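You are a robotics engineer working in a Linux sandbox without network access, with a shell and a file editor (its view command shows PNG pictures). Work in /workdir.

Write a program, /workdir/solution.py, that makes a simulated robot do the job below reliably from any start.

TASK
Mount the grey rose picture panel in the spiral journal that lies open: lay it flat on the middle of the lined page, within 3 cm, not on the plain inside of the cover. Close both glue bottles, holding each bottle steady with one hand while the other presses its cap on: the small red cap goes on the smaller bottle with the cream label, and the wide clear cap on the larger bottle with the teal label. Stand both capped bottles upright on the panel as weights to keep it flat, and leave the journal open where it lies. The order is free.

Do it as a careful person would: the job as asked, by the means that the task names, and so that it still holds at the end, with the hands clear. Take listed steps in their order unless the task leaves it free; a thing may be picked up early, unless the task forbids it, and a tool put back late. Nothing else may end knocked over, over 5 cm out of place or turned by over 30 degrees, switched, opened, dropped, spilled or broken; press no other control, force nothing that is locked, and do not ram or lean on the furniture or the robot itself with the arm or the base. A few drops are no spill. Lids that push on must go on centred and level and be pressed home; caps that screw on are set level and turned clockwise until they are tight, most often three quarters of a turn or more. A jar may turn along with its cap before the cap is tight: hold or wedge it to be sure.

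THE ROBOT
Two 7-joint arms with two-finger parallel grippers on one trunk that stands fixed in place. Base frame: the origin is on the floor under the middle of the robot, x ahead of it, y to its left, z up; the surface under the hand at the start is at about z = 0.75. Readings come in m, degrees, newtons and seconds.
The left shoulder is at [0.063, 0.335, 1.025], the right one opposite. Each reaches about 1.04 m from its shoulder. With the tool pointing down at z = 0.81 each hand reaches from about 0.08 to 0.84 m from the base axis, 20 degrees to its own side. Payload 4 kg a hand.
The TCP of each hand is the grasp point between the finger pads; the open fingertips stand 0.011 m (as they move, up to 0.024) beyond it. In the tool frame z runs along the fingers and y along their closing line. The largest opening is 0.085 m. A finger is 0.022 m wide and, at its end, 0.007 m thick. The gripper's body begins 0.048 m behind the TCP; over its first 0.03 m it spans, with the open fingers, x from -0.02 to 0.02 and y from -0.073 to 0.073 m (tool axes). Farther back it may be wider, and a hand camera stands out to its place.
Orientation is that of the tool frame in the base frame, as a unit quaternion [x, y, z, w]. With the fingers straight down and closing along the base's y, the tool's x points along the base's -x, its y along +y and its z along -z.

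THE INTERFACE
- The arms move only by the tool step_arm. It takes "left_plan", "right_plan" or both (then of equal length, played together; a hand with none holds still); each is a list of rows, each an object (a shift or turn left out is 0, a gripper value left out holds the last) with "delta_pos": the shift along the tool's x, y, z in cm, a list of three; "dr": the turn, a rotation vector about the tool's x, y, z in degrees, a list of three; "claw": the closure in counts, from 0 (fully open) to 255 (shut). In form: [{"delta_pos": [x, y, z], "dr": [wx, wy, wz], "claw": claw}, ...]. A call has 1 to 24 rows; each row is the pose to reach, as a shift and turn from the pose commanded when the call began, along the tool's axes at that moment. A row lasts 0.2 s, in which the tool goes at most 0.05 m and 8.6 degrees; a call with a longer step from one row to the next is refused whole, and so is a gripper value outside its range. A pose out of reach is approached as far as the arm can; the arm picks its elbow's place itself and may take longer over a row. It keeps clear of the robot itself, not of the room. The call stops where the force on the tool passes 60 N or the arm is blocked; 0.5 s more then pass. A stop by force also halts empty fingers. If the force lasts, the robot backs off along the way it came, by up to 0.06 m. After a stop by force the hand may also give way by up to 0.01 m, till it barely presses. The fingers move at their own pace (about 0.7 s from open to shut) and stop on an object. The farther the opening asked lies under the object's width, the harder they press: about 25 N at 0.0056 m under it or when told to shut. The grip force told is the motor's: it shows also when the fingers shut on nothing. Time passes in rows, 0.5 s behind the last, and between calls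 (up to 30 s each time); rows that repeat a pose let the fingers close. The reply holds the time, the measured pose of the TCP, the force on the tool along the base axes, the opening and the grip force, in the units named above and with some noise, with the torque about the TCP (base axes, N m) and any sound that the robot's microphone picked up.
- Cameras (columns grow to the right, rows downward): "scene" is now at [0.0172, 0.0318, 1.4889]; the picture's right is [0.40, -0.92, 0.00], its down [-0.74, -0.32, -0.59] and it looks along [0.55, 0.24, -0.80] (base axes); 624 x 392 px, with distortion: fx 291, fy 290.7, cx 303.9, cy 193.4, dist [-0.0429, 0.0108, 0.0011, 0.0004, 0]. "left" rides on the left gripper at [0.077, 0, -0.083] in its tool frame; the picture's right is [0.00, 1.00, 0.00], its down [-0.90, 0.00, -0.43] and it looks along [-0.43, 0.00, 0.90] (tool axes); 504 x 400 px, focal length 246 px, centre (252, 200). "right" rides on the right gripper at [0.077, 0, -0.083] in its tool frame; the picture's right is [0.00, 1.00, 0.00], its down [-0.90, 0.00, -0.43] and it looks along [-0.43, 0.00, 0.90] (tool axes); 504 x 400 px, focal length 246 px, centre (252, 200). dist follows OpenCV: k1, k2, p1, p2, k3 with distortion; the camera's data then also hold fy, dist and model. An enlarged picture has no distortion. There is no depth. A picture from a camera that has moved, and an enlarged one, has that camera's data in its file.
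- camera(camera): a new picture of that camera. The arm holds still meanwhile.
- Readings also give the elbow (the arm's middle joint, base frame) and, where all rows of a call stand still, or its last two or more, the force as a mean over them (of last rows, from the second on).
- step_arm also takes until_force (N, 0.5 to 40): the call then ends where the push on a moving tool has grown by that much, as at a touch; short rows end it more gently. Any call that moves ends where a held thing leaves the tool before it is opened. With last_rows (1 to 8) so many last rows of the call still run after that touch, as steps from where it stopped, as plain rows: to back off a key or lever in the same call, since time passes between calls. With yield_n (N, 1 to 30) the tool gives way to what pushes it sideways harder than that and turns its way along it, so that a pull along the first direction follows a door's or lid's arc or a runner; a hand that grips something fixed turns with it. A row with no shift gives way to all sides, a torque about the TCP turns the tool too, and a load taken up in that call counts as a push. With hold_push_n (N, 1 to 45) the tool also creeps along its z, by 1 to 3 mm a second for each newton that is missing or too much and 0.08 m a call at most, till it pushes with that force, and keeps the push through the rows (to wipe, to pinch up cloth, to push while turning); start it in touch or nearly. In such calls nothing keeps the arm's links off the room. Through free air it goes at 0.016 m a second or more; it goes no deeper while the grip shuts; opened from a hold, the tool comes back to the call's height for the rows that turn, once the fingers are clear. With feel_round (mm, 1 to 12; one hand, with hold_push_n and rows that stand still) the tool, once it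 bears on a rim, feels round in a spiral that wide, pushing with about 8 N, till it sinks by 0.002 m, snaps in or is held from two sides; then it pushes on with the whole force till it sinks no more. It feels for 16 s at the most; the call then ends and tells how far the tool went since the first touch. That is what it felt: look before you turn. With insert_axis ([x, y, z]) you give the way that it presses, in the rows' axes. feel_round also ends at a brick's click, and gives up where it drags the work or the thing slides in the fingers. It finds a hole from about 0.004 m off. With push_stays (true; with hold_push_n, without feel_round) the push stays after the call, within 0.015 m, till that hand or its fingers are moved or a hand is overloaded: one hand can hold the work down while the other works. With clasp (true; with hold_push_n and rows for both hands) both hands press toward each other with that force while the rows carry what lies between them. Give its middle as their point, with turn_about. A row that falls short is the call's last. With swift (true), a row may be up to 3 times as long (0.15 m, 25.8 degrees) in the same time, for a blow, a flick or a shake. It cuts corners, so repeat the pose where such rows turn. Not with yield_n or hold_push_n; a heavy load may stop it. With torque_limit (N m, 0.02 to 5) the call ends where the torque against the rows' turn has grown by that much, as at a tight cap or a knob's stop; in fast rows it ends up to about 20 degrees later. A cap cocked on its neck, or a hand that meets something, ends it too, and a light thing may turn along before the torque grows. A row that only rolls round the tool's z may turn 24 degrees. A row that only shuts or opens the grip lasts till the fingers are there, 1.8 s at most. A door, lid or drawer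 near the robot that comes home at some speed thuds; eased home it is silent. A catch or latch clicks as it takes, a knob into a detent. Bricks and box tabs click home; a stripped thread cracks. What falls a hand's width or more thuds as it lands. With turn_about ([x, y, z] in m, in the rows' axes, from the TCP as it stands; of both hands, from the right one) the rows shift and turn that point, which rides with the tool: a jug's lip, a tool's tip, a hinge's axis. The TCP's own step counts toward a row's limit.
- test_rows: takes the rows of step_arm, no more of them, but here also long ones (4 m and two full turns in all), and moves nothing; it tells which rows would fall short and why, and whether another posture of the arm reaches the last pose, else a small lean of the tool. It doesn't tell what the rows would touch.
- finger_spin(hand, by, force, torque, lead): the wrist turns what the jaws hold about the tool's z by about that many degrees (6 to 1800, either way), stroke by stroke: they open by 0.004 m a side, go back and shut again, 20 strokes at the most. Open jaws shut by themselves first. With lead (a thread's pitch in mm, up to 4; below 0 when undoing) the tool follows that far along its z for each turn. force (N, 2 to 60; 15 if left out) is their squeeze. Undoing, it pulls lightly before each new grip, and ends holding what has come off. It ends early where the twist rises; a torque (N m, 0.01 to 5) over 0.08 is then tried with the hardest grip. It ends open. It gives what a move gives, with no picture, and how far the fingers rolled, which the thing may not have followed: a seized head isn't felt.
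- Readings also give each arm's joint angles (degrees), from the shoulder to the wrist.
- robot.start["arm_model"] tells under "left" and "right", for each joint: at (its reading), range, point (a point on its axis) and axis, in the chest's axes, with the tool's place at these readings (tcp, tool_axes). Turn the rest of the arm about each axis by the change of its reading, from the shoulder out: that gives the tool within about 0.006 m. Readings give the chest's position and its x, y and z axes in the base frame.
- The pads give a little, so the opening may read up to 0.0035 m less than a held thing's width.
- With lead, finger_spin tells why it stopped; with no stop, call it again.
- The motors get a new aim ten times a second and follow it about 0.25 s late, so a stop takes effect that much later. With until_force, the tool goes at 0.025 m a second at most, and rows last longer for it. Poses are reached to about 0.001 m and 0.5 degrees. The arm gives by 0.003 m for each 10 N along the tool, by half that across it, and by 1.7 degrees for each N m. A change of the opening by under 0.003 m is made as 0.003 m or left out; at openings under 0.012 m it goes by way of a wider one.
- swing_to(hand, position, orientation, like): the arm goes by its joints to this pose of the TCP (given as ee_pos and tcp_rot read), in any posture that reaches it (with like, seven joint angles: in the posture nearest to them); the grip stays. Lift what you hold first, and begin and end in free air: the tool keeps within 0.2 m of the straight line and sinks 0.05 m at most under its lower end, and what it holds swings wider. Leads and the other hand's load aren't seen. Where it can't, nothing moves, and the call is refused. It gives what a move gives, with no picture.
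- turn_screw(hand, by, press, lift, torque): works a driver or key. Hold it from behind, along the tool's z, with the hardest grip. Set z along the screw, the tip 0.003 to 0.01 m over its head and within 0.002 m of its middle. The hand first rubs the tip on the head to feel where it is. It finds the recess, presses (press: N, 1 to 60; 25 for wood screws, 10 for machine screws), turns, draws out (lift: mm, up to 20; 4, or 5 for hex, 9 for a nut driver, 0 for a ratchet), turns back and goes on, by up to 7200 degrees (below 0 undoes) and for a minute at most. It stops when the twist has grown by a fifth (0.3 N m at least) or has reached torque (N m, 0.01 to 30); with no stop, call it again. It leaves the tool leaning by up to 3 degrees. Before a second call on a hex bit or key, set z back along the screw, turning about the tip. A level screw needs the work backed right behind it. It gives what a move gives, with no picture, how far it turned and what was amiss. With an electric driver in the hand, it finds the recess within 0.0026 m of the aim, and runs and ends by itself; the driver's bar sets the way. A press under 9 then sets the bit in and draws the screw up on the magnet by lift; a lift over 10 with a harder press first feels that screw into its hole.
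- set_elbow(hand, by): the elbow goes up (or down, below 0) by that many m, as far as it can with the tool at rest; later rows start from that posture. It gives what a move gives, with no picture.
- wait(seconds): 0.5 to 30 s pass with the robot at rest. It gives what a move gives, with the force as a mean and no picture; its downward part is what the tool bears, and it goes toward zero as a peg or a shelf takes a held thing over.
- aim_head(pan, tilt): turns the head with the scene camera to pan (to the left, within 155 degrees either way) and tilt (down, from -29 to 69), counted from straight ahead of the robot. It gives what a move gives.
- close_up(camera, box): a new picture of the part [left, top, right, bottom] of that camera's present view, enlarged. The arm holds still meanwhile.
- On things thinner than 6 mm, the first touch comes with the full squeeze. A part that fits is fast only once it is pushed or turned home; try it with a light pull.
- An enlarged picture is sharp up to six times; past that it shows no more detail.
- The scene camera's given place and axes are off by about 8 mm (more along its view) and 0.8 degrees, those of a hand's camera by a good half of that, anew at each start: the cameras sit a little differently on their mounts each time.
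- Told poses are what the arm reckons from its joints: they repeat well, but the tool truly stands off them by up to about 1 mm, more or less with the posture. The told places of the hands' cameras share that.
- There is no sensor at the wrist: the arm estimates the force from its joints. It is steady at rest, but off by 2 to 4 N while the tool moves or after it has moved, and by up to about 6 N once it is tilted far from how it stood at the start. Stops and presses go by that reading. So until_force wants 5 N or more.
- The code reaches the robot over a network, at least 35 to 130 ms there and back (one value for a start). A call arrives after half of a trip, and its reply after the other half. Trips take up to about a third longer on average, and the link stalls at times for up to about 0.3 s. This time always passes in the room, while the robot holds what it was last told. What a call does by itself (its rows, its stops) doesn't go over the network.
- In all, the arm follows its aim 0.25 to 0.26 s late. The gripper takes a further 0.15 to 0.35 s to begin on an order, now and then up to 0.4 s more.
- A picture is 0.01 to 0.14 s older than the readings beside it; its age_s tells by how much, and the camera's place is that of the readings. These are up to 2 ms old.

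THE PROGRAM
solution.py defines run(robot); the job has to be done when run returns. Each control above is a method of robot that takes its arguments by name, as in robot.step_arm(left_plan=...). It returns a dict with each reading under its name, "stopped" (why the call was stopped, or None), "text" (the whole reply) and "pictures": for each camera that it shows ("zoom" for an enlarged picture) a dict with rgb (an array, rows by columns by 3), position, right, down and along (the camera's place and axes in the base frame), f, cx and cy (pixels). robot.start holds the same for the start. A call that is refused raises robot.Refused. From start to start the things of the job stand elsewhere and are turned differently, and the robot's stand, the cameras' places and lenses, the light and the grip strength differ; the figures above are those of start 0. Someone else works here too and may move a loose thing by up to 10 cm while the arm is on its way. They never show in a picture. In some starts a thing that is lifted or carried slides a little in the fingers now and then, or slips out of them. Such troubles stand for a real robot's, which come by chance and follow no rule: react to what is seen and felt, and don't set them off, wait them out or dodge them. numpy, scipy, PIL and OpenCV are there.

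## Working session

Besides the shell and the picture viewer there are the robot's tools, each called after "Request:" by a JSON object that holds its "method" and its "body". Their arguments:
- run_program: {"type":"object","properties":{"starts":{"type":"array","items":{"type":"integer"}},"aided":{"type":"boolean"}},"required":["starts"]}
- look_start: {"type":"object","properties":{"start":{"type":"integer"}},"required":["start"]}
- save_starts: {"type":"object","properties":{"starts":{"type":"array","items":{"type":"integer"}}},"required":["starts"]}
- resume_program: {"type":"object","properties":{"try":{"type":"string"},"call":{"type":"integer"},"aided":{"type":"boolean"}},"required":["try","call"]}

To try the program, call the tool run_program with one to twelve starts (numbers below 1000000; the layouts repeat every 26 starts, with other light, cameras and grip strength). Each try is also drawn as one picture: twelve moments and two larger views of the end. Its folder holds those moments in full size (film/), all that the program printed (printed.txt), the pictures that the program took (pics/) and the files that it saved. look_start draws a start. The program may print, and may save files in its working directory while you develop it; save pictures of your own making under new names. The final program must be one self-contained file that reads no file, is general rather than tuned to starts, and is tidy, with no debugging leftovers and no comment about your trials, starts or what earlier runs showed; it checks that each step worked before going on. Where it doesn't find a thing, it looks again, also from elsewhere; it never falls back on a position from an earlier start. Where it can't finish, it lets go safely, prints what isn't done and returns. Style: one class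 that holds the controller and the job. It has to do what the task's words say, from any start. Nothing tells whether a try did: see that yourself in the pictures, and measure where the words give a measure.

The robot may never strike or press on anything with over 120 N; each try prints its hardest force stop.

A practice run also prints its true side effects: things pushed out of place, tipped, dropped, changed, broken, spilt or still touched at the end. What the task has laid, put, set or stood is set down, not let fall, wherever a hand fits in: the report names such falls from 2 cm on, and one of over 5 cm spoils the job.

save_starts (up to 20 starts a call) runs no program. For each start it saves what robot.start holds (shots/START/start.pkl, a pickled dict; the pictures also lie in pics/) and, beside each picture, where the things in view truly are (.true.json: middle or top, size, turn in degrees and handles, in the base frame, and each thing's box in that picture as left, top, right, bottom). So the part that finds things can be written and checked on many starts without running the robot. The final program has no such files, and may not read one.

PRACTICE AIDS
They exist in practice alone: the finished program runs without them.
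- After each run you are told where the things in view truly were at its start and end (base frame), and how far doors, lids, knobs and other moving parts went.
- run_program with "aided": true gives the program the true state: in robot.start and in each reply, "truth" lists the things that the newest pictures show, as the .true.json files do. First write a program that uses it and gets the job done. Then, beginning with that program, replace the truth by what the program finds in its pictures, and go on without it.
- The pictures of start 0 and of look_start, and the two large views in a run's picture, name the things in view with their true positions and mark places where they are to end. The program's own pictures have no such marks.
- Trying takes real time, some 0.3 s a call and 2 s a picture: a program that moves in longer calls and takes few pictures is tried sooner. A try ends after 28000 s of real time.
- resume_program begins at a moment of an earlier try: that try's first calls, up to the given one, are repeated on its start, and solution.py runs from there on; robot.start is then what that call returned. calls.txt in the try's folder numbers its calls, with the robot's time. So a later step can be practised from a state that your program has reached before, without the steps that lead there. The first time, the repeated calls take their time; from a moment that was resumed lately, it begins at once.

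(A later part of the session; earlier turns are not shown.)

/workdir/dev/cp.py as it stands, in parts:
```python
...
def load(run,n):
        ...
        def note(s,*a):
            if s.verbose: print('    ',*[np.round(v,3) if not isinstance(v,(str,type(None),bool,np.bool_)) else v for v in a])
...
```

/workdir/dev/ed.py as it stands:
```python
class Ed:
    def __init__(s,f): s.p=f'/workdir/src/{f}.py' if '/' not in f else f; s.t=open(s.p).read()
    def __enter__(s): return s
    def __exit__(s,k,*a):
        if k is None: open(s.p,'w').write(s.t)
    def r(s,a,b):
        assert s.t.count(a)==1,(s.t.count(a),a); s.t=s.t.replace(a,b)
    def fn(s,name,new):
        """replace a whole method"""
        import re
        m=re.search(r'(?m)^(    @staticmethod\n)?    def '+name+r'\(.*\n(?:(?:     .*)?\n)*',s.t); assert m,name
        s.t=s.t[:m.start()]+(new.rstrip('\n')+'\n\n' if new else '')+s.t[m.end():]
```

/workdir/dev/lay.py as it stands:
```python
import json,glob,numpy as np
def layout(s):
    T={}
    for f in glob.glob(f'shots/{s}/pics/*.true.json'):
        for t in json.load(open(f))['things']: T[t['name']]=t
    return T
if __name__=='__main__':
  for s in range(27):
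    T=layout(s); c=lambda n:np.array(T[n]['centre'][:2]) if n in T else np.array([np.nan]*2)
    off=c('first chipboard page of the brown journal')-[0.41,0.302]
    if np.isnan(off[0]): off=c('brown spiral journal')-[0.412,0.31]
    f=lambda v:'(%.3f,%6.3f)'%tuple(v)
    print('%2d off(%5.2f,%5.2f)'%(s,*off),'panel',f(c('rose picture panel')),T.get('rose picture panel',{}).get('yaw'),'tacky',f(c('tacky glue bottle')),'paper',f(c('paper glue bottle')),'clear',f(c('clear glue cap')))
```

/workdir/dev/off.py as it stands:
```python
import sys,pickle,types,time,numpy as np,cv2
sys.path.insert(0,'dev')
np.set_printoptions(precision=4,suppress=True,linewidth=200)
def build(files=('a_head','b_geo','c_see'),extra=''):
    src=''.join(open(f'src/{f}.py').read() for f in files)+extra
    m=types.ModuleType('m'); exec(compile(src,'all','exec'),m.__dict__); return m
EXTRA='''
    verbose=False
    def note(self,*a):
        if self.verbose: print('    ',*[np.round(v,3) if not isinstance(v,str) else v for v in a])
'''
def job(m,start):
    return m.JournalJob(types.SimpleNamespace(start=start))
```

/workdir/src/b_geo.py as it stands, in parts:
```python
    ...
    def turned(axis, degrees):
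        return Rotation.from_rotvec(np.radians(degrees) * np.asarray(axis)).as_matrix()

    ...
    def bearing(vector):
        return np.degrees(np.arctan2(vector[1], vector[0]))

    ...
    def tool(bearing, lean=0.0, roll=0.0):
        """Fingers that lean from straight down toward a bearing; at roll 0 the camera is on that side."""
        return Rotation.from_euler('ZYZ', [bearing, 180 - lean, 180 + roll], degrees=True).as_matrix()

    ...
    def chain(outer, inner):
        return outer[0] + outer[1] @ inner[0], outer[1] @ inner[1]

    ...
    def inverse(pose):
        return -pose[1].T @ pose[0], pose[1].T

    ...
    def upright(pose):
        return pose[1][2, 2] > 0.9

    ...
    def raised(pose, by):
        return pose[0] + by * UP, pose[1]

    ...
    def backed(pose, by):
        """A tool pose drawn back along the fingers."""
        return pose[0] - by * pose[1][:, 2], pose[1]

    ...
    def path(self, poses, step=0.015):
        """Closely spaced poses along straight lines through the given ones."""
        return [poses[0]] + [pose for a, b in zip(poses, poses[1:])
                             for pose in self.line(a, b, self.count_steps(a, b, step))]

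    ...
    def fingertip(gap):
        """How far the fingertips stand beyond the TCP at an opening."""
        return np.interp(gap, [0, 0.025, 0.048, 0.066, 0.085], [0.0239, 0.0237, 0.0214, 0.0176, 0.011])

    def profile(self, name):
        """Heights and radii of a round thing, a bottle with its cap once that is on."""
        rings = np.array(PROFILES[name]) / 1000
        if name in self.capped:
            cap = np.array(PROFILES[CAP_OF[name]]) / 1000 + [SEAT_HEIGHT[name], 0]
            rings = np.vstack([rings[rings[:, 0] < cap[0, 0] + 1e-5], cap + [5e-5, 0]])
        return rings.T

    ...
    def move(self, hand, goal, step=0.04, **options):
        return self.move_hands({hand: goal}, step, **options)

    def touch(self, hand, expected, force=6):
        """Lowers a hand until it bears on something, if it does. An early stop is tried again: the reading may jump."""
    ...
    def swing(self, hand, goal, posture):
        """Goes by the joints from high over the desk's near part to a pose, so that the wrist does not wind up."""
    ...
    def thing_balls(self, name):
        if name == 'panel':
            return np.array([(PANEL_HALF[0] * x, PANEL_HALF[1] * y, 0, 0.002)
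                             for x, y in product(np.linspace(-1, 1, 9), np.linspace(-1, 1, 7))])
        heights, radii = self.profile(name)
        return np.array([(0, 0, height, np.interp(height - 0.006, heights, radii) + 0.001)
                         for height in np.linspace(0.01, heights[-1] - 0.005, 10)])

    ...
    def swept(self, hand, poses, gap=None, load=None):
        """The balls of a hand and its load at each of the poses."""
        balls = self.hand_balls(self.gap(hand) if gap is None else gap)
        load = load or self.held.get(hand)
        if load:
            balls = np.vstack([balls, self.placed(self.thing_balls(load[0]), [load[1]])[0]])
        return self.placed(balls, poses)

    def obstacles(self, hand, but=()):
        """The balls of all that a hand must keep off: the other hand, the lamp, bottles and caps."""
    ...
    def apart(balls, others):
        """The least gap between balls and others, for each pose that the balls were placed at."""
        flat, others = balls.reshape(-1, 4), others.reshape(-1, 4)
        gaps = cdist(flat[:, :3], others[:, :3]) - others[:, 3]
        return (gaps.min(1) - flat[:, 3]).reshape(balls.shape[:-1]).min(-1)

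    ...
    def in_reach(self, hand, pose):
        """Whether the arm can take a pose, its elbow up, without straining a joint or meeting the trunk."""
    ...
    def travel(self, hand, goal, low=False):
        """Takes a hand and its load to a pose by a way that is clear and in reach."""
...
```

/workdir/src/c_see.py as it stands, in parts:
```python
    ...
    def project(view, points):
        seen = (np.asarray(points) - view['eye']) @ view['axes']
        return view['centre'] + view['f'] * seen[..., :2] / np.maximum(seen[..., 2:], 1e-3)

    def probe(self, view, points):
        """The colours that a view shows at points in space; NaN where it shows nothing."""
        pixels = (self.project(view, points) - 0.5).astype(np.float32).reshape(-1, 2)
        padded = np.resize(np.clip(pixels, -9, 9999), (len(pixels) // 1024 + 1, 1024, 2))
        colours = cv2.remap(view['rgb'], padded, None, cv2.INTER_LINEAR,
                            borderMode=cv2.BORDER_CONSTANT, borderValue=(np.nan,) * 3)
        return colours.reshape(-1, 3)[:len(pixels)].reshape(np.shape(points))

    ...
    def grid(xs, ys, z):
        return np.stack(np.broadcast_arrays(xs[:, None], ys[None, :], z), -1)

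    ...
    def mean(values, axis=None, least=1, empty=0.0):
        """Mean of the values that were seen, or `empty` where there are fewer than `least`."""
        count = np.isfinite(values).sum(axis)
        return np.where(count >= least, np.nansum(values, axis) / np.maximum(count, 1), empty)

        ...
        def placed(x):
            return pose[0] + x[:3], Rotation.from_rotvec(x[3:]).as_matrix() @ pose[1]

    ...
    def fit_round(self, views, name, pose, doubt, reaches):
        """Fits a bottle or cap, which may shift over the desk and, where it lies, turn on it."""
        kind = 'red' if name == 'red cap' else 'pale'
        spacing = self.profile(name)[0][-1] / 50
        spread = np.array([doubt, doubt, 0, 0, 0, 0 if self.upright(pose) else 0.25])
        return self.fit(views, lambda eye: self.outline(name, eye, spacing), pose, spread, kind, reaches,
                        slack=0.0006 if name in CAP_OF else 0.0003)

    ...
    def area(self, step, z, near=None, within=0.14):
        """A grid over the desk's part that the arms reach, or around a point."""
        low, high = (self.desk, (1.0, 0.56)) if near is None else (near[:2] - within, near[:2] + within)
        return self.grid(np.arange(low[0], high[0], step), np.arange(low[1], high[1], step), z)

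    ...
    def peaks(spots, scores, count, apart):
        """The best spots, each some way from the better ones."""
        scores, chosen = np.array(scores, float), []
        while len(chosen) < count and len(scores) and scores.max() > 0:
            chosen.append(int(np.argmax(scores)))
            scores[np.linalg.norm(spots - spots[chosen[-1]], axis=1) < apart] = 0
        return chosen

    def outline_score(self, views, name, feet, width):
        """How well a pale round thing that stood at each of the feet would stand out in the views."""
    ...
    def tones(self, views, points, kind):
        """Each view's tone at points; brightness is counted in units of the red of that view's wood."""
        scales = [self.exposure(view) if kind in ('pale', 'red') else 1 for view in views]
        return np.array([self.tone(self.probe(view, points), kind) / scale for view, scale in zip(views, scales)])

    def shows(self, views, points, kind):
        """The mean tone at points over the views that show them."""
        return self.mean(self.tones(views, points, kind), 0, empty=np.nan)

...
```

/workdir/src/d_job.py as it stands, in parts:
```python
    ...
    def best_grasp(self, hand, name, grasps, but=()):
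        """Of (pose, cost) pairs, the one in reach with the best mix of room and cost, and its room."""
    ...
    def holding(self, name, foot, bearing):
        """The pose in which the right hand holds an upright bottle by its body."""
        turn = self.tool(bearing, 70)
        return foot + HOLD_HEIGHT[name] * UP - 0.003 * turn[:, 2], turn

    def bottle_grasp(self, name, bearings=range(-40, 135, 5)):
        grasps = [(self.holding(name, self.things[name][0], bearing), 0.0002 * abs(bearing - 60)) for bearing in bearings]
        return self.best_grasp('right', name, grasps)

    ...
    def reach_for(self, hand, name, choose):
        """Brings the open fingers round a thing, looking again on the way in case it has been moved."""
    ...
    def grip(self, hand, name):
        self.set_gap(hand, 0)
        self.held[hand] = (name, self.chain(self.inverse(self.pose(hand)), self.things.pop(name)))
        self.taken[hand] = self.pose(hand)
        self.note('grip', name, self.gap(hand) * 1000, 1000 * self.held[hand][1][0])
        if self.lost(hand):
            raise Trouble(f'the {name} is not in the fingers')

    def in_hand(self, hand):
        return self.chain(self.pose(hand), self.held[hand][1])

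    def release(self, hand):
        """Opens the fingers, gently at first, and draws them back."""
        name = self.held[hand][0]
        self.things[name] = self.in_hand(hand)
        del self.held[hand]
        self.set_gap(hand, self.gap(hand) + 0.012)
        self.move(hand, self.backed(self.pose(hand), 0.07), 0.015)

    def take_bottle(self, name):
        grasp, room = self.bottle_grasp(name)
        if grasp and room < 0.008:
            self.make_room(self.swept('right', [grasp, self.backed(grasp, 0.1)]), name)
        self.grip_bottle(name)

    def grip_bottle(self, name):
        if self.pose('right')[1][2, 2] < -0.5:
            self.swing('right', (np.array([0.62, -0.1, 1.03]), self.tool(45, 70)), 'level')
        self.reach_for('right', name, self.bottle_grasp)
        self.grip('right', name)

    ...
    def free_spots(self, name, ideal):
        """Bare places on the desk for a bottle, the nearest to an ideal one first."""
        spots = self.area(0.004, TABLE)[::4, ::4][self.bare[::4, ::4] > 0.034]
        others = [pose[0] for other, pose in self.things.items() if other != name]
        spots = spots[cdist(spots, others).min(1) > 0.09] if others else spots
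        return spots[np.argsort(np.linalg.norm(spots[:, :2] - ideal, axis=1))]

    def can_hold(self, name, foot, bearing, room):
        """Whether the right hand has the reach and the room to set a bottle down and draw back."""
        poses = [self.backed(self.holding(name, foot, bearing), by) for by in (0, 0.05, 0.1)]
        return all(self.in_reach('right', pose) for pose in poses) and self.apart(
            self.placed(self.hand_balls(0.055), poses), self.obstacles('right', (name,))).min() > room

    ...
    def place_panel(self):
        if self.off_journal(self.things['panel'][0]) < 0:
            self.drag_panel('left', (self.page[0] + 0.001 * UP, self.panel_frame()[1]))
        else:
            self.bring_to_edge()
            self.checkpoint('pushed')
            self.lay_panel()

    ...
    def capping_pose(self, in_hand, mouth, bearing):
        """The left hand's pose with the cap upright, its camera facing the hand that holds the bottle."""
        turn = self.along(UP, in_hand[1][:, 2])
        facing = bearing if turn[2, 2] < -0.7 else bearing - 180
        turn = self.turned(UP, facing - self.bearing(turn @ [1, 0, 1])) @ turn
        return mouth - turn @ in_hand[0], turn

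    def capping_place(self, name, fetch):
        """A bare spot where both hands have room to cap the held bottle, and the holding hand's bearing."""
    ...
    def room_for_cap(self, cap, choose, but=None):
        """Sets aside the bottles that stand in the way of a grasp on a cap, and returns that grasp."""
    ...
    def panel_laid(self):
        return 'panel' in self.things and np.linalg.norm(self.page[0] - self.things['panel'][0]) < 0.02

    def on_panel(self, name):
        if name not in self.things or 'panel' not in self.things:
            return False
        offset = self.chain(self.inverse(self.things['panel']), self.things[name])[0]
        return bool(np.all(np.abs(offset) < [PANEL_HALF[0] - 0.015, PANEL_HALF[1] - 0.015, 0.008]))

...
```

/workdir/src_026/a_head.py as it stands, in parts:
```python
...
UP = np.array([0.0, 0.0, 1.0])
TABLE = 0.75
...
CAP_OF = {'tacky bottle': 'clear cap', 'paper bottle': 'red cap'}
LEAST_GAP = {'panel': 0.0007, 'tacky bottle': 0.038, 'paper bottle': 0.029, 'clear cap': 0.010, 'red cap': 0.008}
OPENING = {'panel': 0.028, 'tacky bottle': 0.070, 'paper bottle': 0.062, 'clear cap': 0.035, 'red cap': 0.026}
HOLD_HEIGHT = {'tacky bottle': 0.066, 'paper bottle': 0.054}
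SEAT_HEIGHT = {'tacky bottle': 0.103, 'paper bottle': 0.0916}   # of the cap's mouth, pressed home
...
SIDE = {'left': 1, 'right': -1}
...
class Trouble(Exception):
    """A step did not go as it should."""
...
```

```bash
cd /workdir && python3 - <<'EOF'
import pickle,glob,json
d=pickle.load(open(sorted(glob.glob('/workdir/shots/*/start.pkl'))[0],'rb'))
m=d['arm_model']['right']
print(str(m)[:1500].count('range'), [x for x in __import__('re').findall(r"range['\"]: (\[[^\]]*\]|None)",str(m))])
EOF
cat > /tmp/e3.py <<'EOF'
import sys; sys.path.insert(0,'dev')
from ed import Ed
with Ed('c_see') as e:
    e.fn('candidates','''    def settle(self, views, name, guess, width):
        """Fits a pale round thing from a guess. Returns its pose and how well it fits each view on its own."""
        reaches = np.array([1.8, 1.1, 0.8]) * width
        pose = self.fit_round(views, name, guess, 0.01, reaches[:2])[0]
        axis = pose[0] + np.outer([0, 0.5, 1], self.profile(name)[0][-1] * pose[1][:, 2])
        shares = [self.fit_round([view], name, pose, 0.005, reaches)[1] for view in views
                  if np.isfinite(self.probe(view, axis)).mean() > 0.5]
        self.note('candidate', name, pose[0], pose[1][:, 2], shares)
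        return pose, self.mean(np.array(shares)) ** 2

    def candidates(self, views, name, feet, width):
        """The likeliest poses of a pale round thing that stands at one of the feet, each with its score."""
        scores = self.outline_score(views, name, feet, width) if len(feet) else []
        for k in self.peaks(feet, scores, 5, 7 * width):
            pose, quality = self.settle(views, name, (feet[k], np.eye(3)), width)
            yield pose, scores[k] * quality

    @staticmethod
    def stand_out(tones, outside, rim):
        """How much brighter than its rim a shape is at each cell of a map. outside is below 0 within the shape."""
        inner, around = outside < 0, (outside >= 0) & (outside < rim)
        return cv2.filter2D(tones, -1, inner / inner.sum() - around / around.sum(), borderType=cv2.BORDER_CONSTANT)

    def paleness(self, views, spots):
        return np.clip(np.nan_to_num(self.shows(views, spots, 'pale')), 0, 1.2).astype(np.float32)

    def find_toppled(self, views, name, near):
        """The pose of a bottle or of the clear cap where it lies on its side, not far from a point."""
        heights, radii = self.profile(name)
        half, step = heights[-1] / 2, radii.max() / 8
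        spots = self.area(step, TABLE + radii.max(), near, 0.25)
        pale, offsets = self.paleness(views, spots), self.grid(*[np.arange(-36, 37) * step] * 2, 0.0)
        turns, scores = [self.turned(UP, bearing) @ self.along([1, 0, 0]) for bearing in range(0, 360, 10)], []
        for turn in turns:
            _, across, along = np.moveaxis(offsets @ turn, -1, 0)
            outside = np.maximum(np.abs(across) - np.interp(along + half, heights, radii), np.abs(along) - half)
            scores.append(self.stand_out(pale, outside, 5 * step).ravel())
        scores, spots, found = np.array(scores), spots.reshape(-1, 3), []
        for k, about in product(self.peaks(spots, scores.max(0), 4, 0.02), (0, 18)):
            turn = turns[np.argmax(scores[:, k]) - about]
            found.append(self.settle(views, name, (spots[k] - half * turn[:, 2], turn), 0.003))
            self.note('toppled', name, found[-1][0][0], found[-1][0][1][:, 2], scores[:, k].max(), found[-1][1])
        pose, quality = max(found, key=lambda pair: pair[1], default=(None, 0))
        return pose if quality > 0.3 else None
''')
    e.r('''        white = np.clip(np.nan_to_num(self.shows(views, spots, 'pale')), 0, 1.2).astype(np.float32)
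        offsets = self.grid(*[np.arange(-35, 36) * step] * 2, 0.0)
''','''        pale, offsets = self.paleness(views, spots), self.grid(*[np.arange(-35, 36) * step] * 2, 0.0)
''')
    e.r('''            inner, rim = outside < 0, (outside >= 0) & (outside < 0.02)
            scores = cv2.filter2D(white, -1, inner / inner.sum() - rim / rim.sum(), borderType=cv2.BORDER_CONSTANT)
''','''            scores = self.stand_out(pale, outside, 0.02)
''')
EOF
python3 /tmp/e3.py; ls runs/028_start58 | grep survey | tr '\n' ' '; cat > /tmp/t1.py <<'EOF'
import sys,time; sys.path.insert(0,'dev')
from cp import *
run=sys.argv[1]; name=sys.argv[3]
N={'tacky bottle': 'tacky glue bottle', 'paper bottle': 'paper glue bottle', 'clear cap': 'clear glue cap'}
for n in eval(sys.argv[2]):
    m,j,V,T=load(run,n); t=time.time()
    j.note=lambda *a: a[0]=='toppled' and print('   ',*[np.round(v,3) if not isinstance(v,str) else v for v in a[2:]])
    p=j.find_toppled(V,name,np.array(T[N[name]]['centre'])+[0.03,0.04,0])
    print(n,len(V),'views',None if p is None else (p[0]+p[1][:,2]*j.profile(name)[0][-1]/2,j.bearing(p[1][:,2])),T[N[name]]['centre'],time.time()-t)
EOF
python3 /tmp/t1.py 028_start58 "[$(ls runs/028_start58 | grep survey | tail -12 | head -2 | sed 's/cp_0*//; s/_.*//' | tr '\n' ',')]" 'paper bottle'
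```

```text
1 ['[[-175.0, 175.0]']
cp_014_survey.pkl cp_084_survey.pkl cp_157_survey.pkl cp_258_survey.pkl cp_336_survey.pkl cp_372_survey.pkl cp_381_survey.pkl cp_398_survey.pkl cp_407_survey.pkl cp_424_survey.pkl cp_433_survey.pkl cp_450_survey.pkl cp_459_survey.pkl cp_476_survey.pkl cp_485_survey.pkl cp_502_survey.pkl cp_511_survey.pkl cp_528_survey.pkl cp_537_survey.pkl     [ 0.589 -0.075  0.767] [-0.041 -0.999 -0.   ] 0.666 0.34
    [ 0.585 -0.189  0.767] [0.042 0.999 0.   ] 0.666 0.246
    [ 0.592 -0.054  0.767] [-0.054 -0.999 -0.   ] 0.581 0.24
    [ 0.591 -0.166  0.767] [-0.001  1.    -0.   ] 0.581 0.305
    [0.404 0.224 0.767] [0.011 1.    0.   ] 0.565 0.181
    [0.402 0.337 0.767] [ 0.03 -1.   -0.  ] 0.565 0.041
    [ 0.868 -0.143  0.767] [ 0.034  0.999 -0.   ] 0.557 0.046
    [ 0.866 -0.034  0.767] [-0.007 -1.     0.   ] 0.557 0.026
398 8 views (array([ 0.587 , -0.131 ,  0.7672]), np.float64(-92.3217562094435)) [0.606, 0.023, 0.767] 0.9157443046569824
    [ 0.597 -0.077  0.767] [-0.158 -0.987 -0.   ] 0.645 0.259
    [ 0.582 -0.188  0.767] [ 0.13   0.992 -0.   ] 0.645 0.173
    [0.604 0.006 0.767] [ 0.199  0.98  -0.   ] 0.597 0.497
    [0.624 0.111 0.767] [-0.179 -0.984 -0.   ] 0.597 0.274
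    [ 0.867 -0.145  0.767] [ 0.005  1.    -0.   ] 0.564 0.049
    [ 0.865 -0.034  0.767] [ 0.002 -1.     0.   ] 0.564 0.027
    [ 0.867 -0.095  0.767] [-0.009 -1.     0.   ] 0.563 0.032
    [ 0.867 -0.211  0.767] [0.02 1.   0.  ] 0.563 0.043
407 14 views (array([0.615 , 0.0613, 0.7672]), np.float64(78.50151905522718)) [0.606, 0.023, 0.767] 1.6021339893341064
```

```bash
cd /workdir && cat > /tmp/t2.py <<'EOF'
import sys,time; sys.path.insert(0,'dev')
from cp import *
import cv2
m,j,V,T=load('028_start58',407)
c=np.array(T['paper glue bottle']['centre']); print(T['paper glue bottle'])
ims=[]
for v in V:
    u=j.project(v,c)
    if 20<u[0]<484 and 20<u[1]<380 and np.isfinite(j.probe(v,c)).all():
        im=np.nan_to_num(v['rgb']).clip(0,255).astype(np.uint8)[...,::-1]
        im=cv2.copyMakeBorder(im,80,80,80,80,cv2.BORDER_CONSTANT)
        x,y=int(u[0])+80,int(u[1])+80
        ims.append(cv2.resize(im[y-45:y+45,x-70:x+70],None,fx=2.5,fy=2.5,interpolation=cv2.INTER_CUBIC))
while len(ims)%4: ims.append(ims[0]*0)
cv2.imwrite('v/a.png',np.vstack([np.hstack(ims[k:k+4]) for k in range(0,len(ims),4)]))
EOF
python3 /tmp/t2.py
```

```text
{'name': 'paper glue bottle', 'centre': [0.606, 0.023, 0.767], 'size': [0.034, 0.034, 0.113], 'yaw': -13.0, 'tilt': 90, 'foot_top_z': [0.747, 0.787]}
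```

View /workdir/v/a.png

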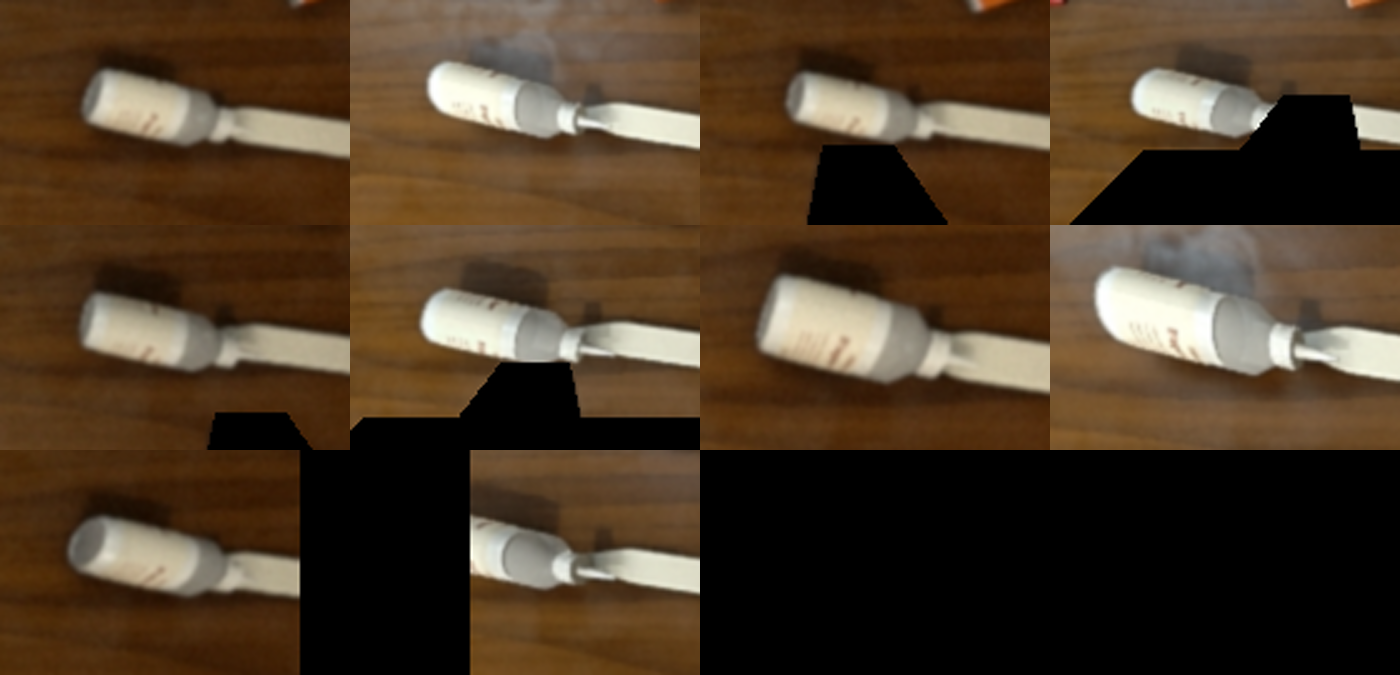

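```bash
cd /workdir && cat > /tmp/e4.py <<'EOF'
import sys; sys.path.insert(0,'dev')
from ed import Ed
with Ed('c_see') as e:
    e.r('''    def paleness(self, views, spots):
        return np.clip(np.nan_to_num(self.shows(views, spots, 'pale')), 0, 1.2).astype(np.float32)

''','')
    e.r('''        pale, offsets = self.paleness(views, spots), self.grid(*[np.arange(-35, 36) * step] * 2, 0.0)
''','''        pale = np.clip(np.nan_to_num(self.shows(views, spots, 'pale')), 0, 1.2).astype(np.float32)
        offsets = self.grid(*[np.arange(-35, 36) * step] * 2, 0.0)
''')
    e.fn('find_toppled','''    def find_toppled(self, views, name, near):
        """The pose of a bottle or of the clear cap where it lies on its side, not far from a point."""
        heights, radii = self.profile(name)
        middle, step = 0.36 * heights[-1], radii.max() / 8
        spots = self.area(step, TABLE + radii.max(), near, 0.25)
        pale = np.clip(np.nan_to_num(np.fmin.reduce(self.tones(views, spots, 'pale'))), 0, 0.8).astype(np.float32)
        offsets = self.grid(*[np.arange(-42, 43) * step] * 2, 0.0)
        turns, scores = [self.turned(UP, bearing) @ self.along([1, 0, 0]) for bearing in range(0, 360, 10)], []
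        for turn in turns:
            _, across, along = np.moveaxis(offsets @ turn + middle * UP, -1, 0)
            beyond = np.maximum(-along, along - heights[-1])
            outside = np.maximum(np.abs(across) - np.interp(along, heights, radii), beyond)
            scores.append(self.stand_out(pale, outside, 5 * step).ravel())
        scores, spots, found = np.array(scores), spots.reshape(-1, 3), []
        for k, about in product(self.peaks(spots, scores.max(0), 6, 0.025), (0, 18)):
            turn = turns[np.argmax(scores[:, k]) - about]
            found.append(self.settle(views, name, (spots[k] - middle * turn[:, 2], turn), 0.003))
            self.note('toppled', name, found[-1][0][0], found[-1][0][1][:, 2], scores[:, k].max(), found[-1][1])
        pose, quality = max(found, key=lambda pair: pair[1], default=(None, 0))
        return pose if quality > 0.3 else None
''')
EOF
python3 /tmp/e4.py; python3 /tmp/t1.py 028_start58 "[372,407]" 'paper bottle'
```

```text
    [0.604 0.005 0.767] [ 0.197  0.98  -0.   ] 0.495 0.577
    [0.62  0.079 0.767] [-0.213 -0.977 -0.   ] 0.495 0.948
    [0.401 0.224 0.767] [ 0.027  1.    -0.   ] 0.396 0.195
    [0.404 0.302 0.767] [-0.032 -1.    -0.   ] 0.396 0.087
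    [ 0.594 -0.063  0.767] [-0.133 -0.991 -0.   ] 0.387 0.29
    [ 0.58  -0.142  0.767] [ 0.205  0.979 -0.   ] 0.387 0.296
    [ 0.867 -0.147  0.767] [ 0.006  1.    -0.   ] 0.384 0.064
    [ 0.865 -0.062  0.767] [ 0.018 -1.     0.   ] 0.384 0.084
    [ 0.607 -0.024  0.767] [ 0.027  1.    -0.   ] 0.377 0.391
    [0.612 0.057 0.767] [-0.096 -0.995  0.   ] 0.377 0.437
    [0.489 0.315 0.767] [-0.04  -0.999 -0.   ] 0.371 0.194
    [0.482 0.236 0.767] [0.082 0.997 0.   ] 0.371 0.128
372 8 views (array([0.6075, 0.0235, 0.7672]), np.float64(-102.26968742244229)) [0.606, 0.023, 0.767] 1.59053373336792
    [0.619 0.079 0.767] [-0.205 -0.979 -0.   ] 0.53 0.878
    [0.604 0.006 0.767] [ 0.2   0.98 -0.  ] 0.53 0.496
    [ 0.592 -0.019  0.767] [ 0.335  0.942 -0.   ] 0.408 0.276
    [0.617 0.061 0.767] [-0.258 -0.966 -0.   ] 0.408 0.458
    [0.402 0.224 0.767] [ 0.013  1.    -0.   ] 0.394 0.142
    [0.403 0.304 0.767] [-0.028 -1.     0.   ] 0.394 0.065
    [ 0.867 -0.145  0.767] [ 0.002  1.    -0.   ] 0.389 0.047
    [ 0.866 -0.063  0.767] [ 0.023 -1.     0.   ] 0.389 0.051
    [0.489 0.316 0.767] [-0.03 -1.   -0.  ] 0.384 0.155
    [0.484 0.235 0.767] [0.058 0.998 0.   ] 0.384 0.112
    [0.511 0.297 0.767] [-1.     0.008 -0.   ] 0.375 0.134
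    [0.435 0.296 0.767] [1.    0.013 0.   ] 0.375 0.107
407 14 views (array([0.6072, 0.0241, 0.7672]), np.float64(-101.80590025953117)) [0.606, 0.023, 0.767] 2.940953493118286
```

```bash
cd /workdir && cat > /tmp/e5.py <<'EOF'
import sys; sys.path.insert(0,'dev')
from ed import Ed
with Ed('a_head') as e:
    e.r("'clear cap': 0.035, 'red cap': 0.026}","'clear cap': 0.046, 'red cap': 0.026}")
with Ed('c_see') as e:
    e.r('''    def find_toppled(self, views, name, near):
        """The pose of a bottle or of the clear cap where it lies on its side, not far from a point."""''','''    def find_toppled(self, views, name):
        """The pose of a bottle or of the clear cap where it lies on its side on the desk."""''')
    e.r("spots = self.area(step, TABLE + radii.max(), near, 0.25)","spots = self.area(step, TABLE + radii.max())")
    e.r("self.peaks(spots, scores.max(0), 6, 0.025)","self.peaks(spots, scores.max(0), 10, 0.025)")
    e.r("return pose if quality > 0.3 else None","return pose if quality > 0.5 else None")
with Ed('b_geo') as e:
    e.r("        step = 0.015 if hand in self.held else 0.04\n","        step = 0.04 if hand not in self.held else 0.009 if self.held[hand][0] in CAP_OF else 0.015\n")
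with Ed('d_job') as e:
    e.r('''        if found.get('red cap') and not self.upright(found['red cap']):
''','''        for name in [name for name, pose in found.items() if not pose and name in (*CAP_OF, 'clear cap')]:
            found[name] = self.find_toppled(views, name)
        if found.get('red cap') and not self.upright(found['red cap']):
''')
    e.r('''    def lying_grasp(self, cap, turn):''','''    def toppled_grasp(self, name):
        """The grasp from above on a lying bottle that becomes the usual one when the bottle is turned upright."""
        foot, axis = self.things[name][0], self.things[name][1][:, 2]
        tips = np.r_[(foot + (HOLD_HEIGHT[name] - 0.007) * axis)[:2], TABLE + 0.008]
        grasp = self.backed((tips, self.tool(self.bearing(axis), -20)), self.fingertip(LEAST_GAP[name]))
        return self.best_grasp('right', name, [(grasp, 0)])

    def lying_grasp(self, cap, turn):''')
    e.fn('grip_bottle','''    def grip_bottle(self, name, bearings=ANY_BEARING):
        if self.pose('right')[1][2, 2] < -0.5:
            self.swing('right', (np.array([0.62, -0.1, 1.03]), self.tool(45, 70)), 'level')
        self.reach_for('right', name, lambda _: self.bottle_grasp(name, bearings))
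        self.grip('right', name)
''')
    e.r("def bottle_grasp(self, name, bearings=range(-40, 135, 5)):","def bottle_grasp(self, name, bearings=ANY_BEARING):")
    e.fn('carry_bottle','''    def set_bottle(self, foot, bearing, height):
        """Brings the lifted bottle upright to a height over a place, and sets it down there."""
        name = self.held['right'][0]
        self.travel('right', self.raised(self.holding(name, foot, bearing), height), low=True)
        self.touch('right', height, 7)
        self.note('down', name, 1000 * (self.in_hand('right')[0] - foot))
        self.release('right')
        self.things[name] = (foot, np.eye(3))

    def carry_bottle(self, foot, bearing):
        """Carries the held bottle to a place, just high enough to clear things even if it slides."""
        level = self.in_hand('right')[0][2]
        lift = max(foot[2], level, TABLE + 0.008) + 0.031
        self.move('right', self.raised(self.pose('right'), lift - level), 0.01)
        self.set_bottle(foot, bearing, lift - foot[2])

    def stand_up(self, name):
        """Takes a toppled bottle from above, turns it upright low over the desk and sets it down."""
        unwound = self.tool(35, -20)   # from here the wrist can roll half a turn either way
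        self.move('right', (self.pose('right')[0], unwound))
        self.reach_for('right', name, self.toppled_grasp)
        self.grip('right', name)
        self.move('right', self.raised(self.pose('right'), HOLD_HEIGHT[name] + 0.01), 0.01)
        self.travel('right', (self.pose('right')[0], unwound), low=True)
        self.set_bottle(*self.parking_place(name), 0.039)
''')
    e.fn('make_room','''    def parking_place(self, name, wanted=None):
        """A bare spot for the held bottle, out of the way of the wanted balls, and the hand's bearing there."""
        for foot, bearing in product(self.free_spots(name, self.page[0][:2] + [0.27, -0.22]), (60, 40, 80, 20)):
            balls = self.placed(self.thing_balls(name), [(foot, np.eye(3))])
            if (wanted is None or self.apart(balls, wanted)[0] > 0.04) and self.can_hold(name, foot, bearing, 0.02):
                return foot, bearing
        raise Trouble(f'no place to set the {name} down')

    def make_room(self, wanted, but=None):
        """Sets aside any bottle that stands among the balls where a hand or its load has to go."""
        for name in CAP_OF:
            if name == but or name not in self.things or self.on_panel(name):
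                continue
            if self.apart(self.placed(self.thing_balls(name), [self.things[name]]), wanted)[0] < 0.012:
                self.note('park', name)
                self.grip_bottle(name)
                self.carry_bottle(*self.parking_place(name, wanted))
''')
    e.fn('capping_place','''    def capping_bearing(self, name, foot, fetch):
        """The holding hand's bearing with which both hands have room to cap a bottle at a spot, if there is one."""
        cap = CAP_OF[name]
        load = (cap, self.chain(self.inverse(fetch), self.things[cap]))
        for bearing in (55, 40, 70, 85) if self.upright(self.things[cap]) else (70, 60, 80):
            poses = [self.capping_pose(load[1], foot + (SEAT_HEIGHT[name] + by) * UP, bearing) for by in (0, 0.05)]
            poses.append(self.backed(poses[0], 0.07))
            if not all(self.in_reach('left', pose) for pose in poses) or not self.can_hold(name, foot, bearing, 0.02):
                continue
            capping = self.apart(self.swept('left', poses, 0.03, load), self.obstacles('left', (name, cap, 'right')))
            fetching = self.apart(self.swept('left', [fetch, self.backed(fetch, 0.1)], OPENING[cap]),
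                                  self.swept('right', [self.holding(name, foot, bearing)]))
            if min(*capping, *fetching) > 0.025:
                return bearing
        return None

    def bring_to_cap(self, name, fetch):
        """Stands a bottle where it can be capped, unless it is there, and returns the bearing to hold it from."""
        ideal = self.page[0][:2] + ([0.13, -0.27] if self.upright(self.things[CAP_OF[name]]) else [0.21, -0.22])
        foot = self.things[name][0]
        bearing = np.linalg.norm(foot[:2] - ideal) < 0.07 and self.capping_bearing(name, foot, fetch)
        if bearing:
            return bearing
        self.take_bottle(name)
        for foot in self.free_spots(name, ideal):
            bearing = self.capping_bearing(name, foot, fetch)
            if bearing:
                self.note('station', foot, bearing)
                self.carry_bottle(foot, bearing)
                return bearing
        raise Trouble(f'no place to cap the {name}')
''')
    e.r('''        fetch = self.room_for_cap(cap, self.cap_grasp, name)
        self.take_bottle(name)
        foot, bearing = self.capping_place(name, fetch)
        self.note('station', foot, bearing)
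        self.carry_bottle(foot, bearing)
        self.reach_for('right', name, lambda _: self.bottle_grasp(name, (bearing, bearing + 5, bearing + 10)))
        self.grip('right', name)
''','''        bearing = self.bring_to_cap(name, self.room_for_cap(cap, self.cap_grasp, name))
        self.grip_bottle(name, (bearing, bearing + 5, bearing + 10))
''')
    e.r("        if self.pose('left')[1][2, 2] > -0.7:\n","        if name == 'paper bottle' and self.pose('left')[1][2, 2] > -0.7:\n")
    e.r('''        if 'panel' in self.things and not self.panel_laid():
            return self.place_panel()
''','''        for name in CAP_OF:
            if name in self.things and not self.upright(self.things[name]):
                return self.stand_up(name)
        if 'panel' in self.things and not self.panel_laid():
            return self.place_panel()
''')
with Ed('b_geo') as e:
    e.r("for other in SIDE if other != hand]","for other in SIDE if other not in (hand, *but)]")
with Ed('a_head') as e:
    e.r("# Places for the bottles on the panel","ANY_BEARING = range(-40, 135, 5)   # in which the right hand may point to hold a bottle\n# Places for the bottles on the panel")
EOF
python3 /tmp/e5.py; python3 dev/mock.py 'range(26)' '[None]' 2>&1 | cut -c1-150 | awk '{$2="";print}' | sed 's/\[ */[/g; s/ 0.75\]/]/g; s/shift [^;]*;//; s/cpu[0-9.]*//'; sed -i 's/,np.array(T\[N\[name\]\]\[.centre.\])+\[0.03,0.04,0\])/)/' /tmp/t1.py;  python3 /tmp/t1.py 028_start58 "[407]" 'paper bottle' | sort -k9 | tail -22 | awk '{print $NF}' | sort -n | tail -5 | tr '\n' ' '
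```

```text
0  OK t264  station [0.54 0.04] 70;  station [0.6 0.07] 80
1  OK t295  park paper bottle; station [0.54 -0.01] 70;  station [0.57 0.02] 70
2  OK t247   station [0.6 0.02] 70
3  OK t323  park tacky bottle; park paper bottle; station [0.49 0.04] 70;  station [0.55 0.07] 70
4  OK t301  park paper bottle; station [0.54 -0.01] 70;  station [0.57 0.02] 70
5  OK t267  station [0.51 0.07] 70;  station [0.65 0.07] 80
6  OK t266  station [0.54 0.04] 70;  station [0.6 0.07] 80
7  OK t267  station [0.59 0.04] 55;  station [0.65 0.07] 80
8  OK t270  station [0.54 -0.01] 70;  station [0.6 0.02] 70
9  OK t301  park paper bottle; station [0.54 -0.08] 70;  station [0.62 -0.03] 70
10  FAIL t194  station [0.49 -0.06] 70;  TROUBLE m.Trouble: no room or reach to take the red cap
11  OK t301  park paper bottle; station [0.49 -0.01] 70;  station [0.52 0.02] 70
12  OK t268  station [0.49 -0.01] 70;  station [0.57 0.02] 70
13  OK t255  station [0.59 -0.01] 55;  station [0.68 0.] 80
14  OK t264  station [0.54 -0.03] 70;  station [0.62 0.] 70
15  OK t267  station [0.54 -0.01] 70;  station [0.6 0.] 70
16  OK t268  station [0.54 -0.01] 70;  station [0.6 0.02] 70
17  OK t298  park paper bottle; station [0.54 -0.01] 70;  station [0.58 0.03] 70
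18  OK t275  park paper bottle; station [0.54 -0.06] 70;  station [0.62 -0.03] 70
19  OK t270  station [0.46 0.] 85;  station [0.6 0.02] 70
20  OK t265  station [0.54 -0.01] 70;  station [0.58 0.02] 70
21  OK t250   station [0.55 0.07] 70
22  OK t257  station [0.49 -0.01] 70;  station [0.55 0.02] 70
23  OK t261  station [0.54 -0.01] 70;  station [0.6 0.02] 70
24  OK t261  station [0.54 0.04] 70;  station [0.62 0.05] 80
25  OK t283  park paper bottle; station [0.49 -0.01] 70;  station [0.52 0.02] 70
0.357 0.438 0.495 0.877 4.282241582870483 
```

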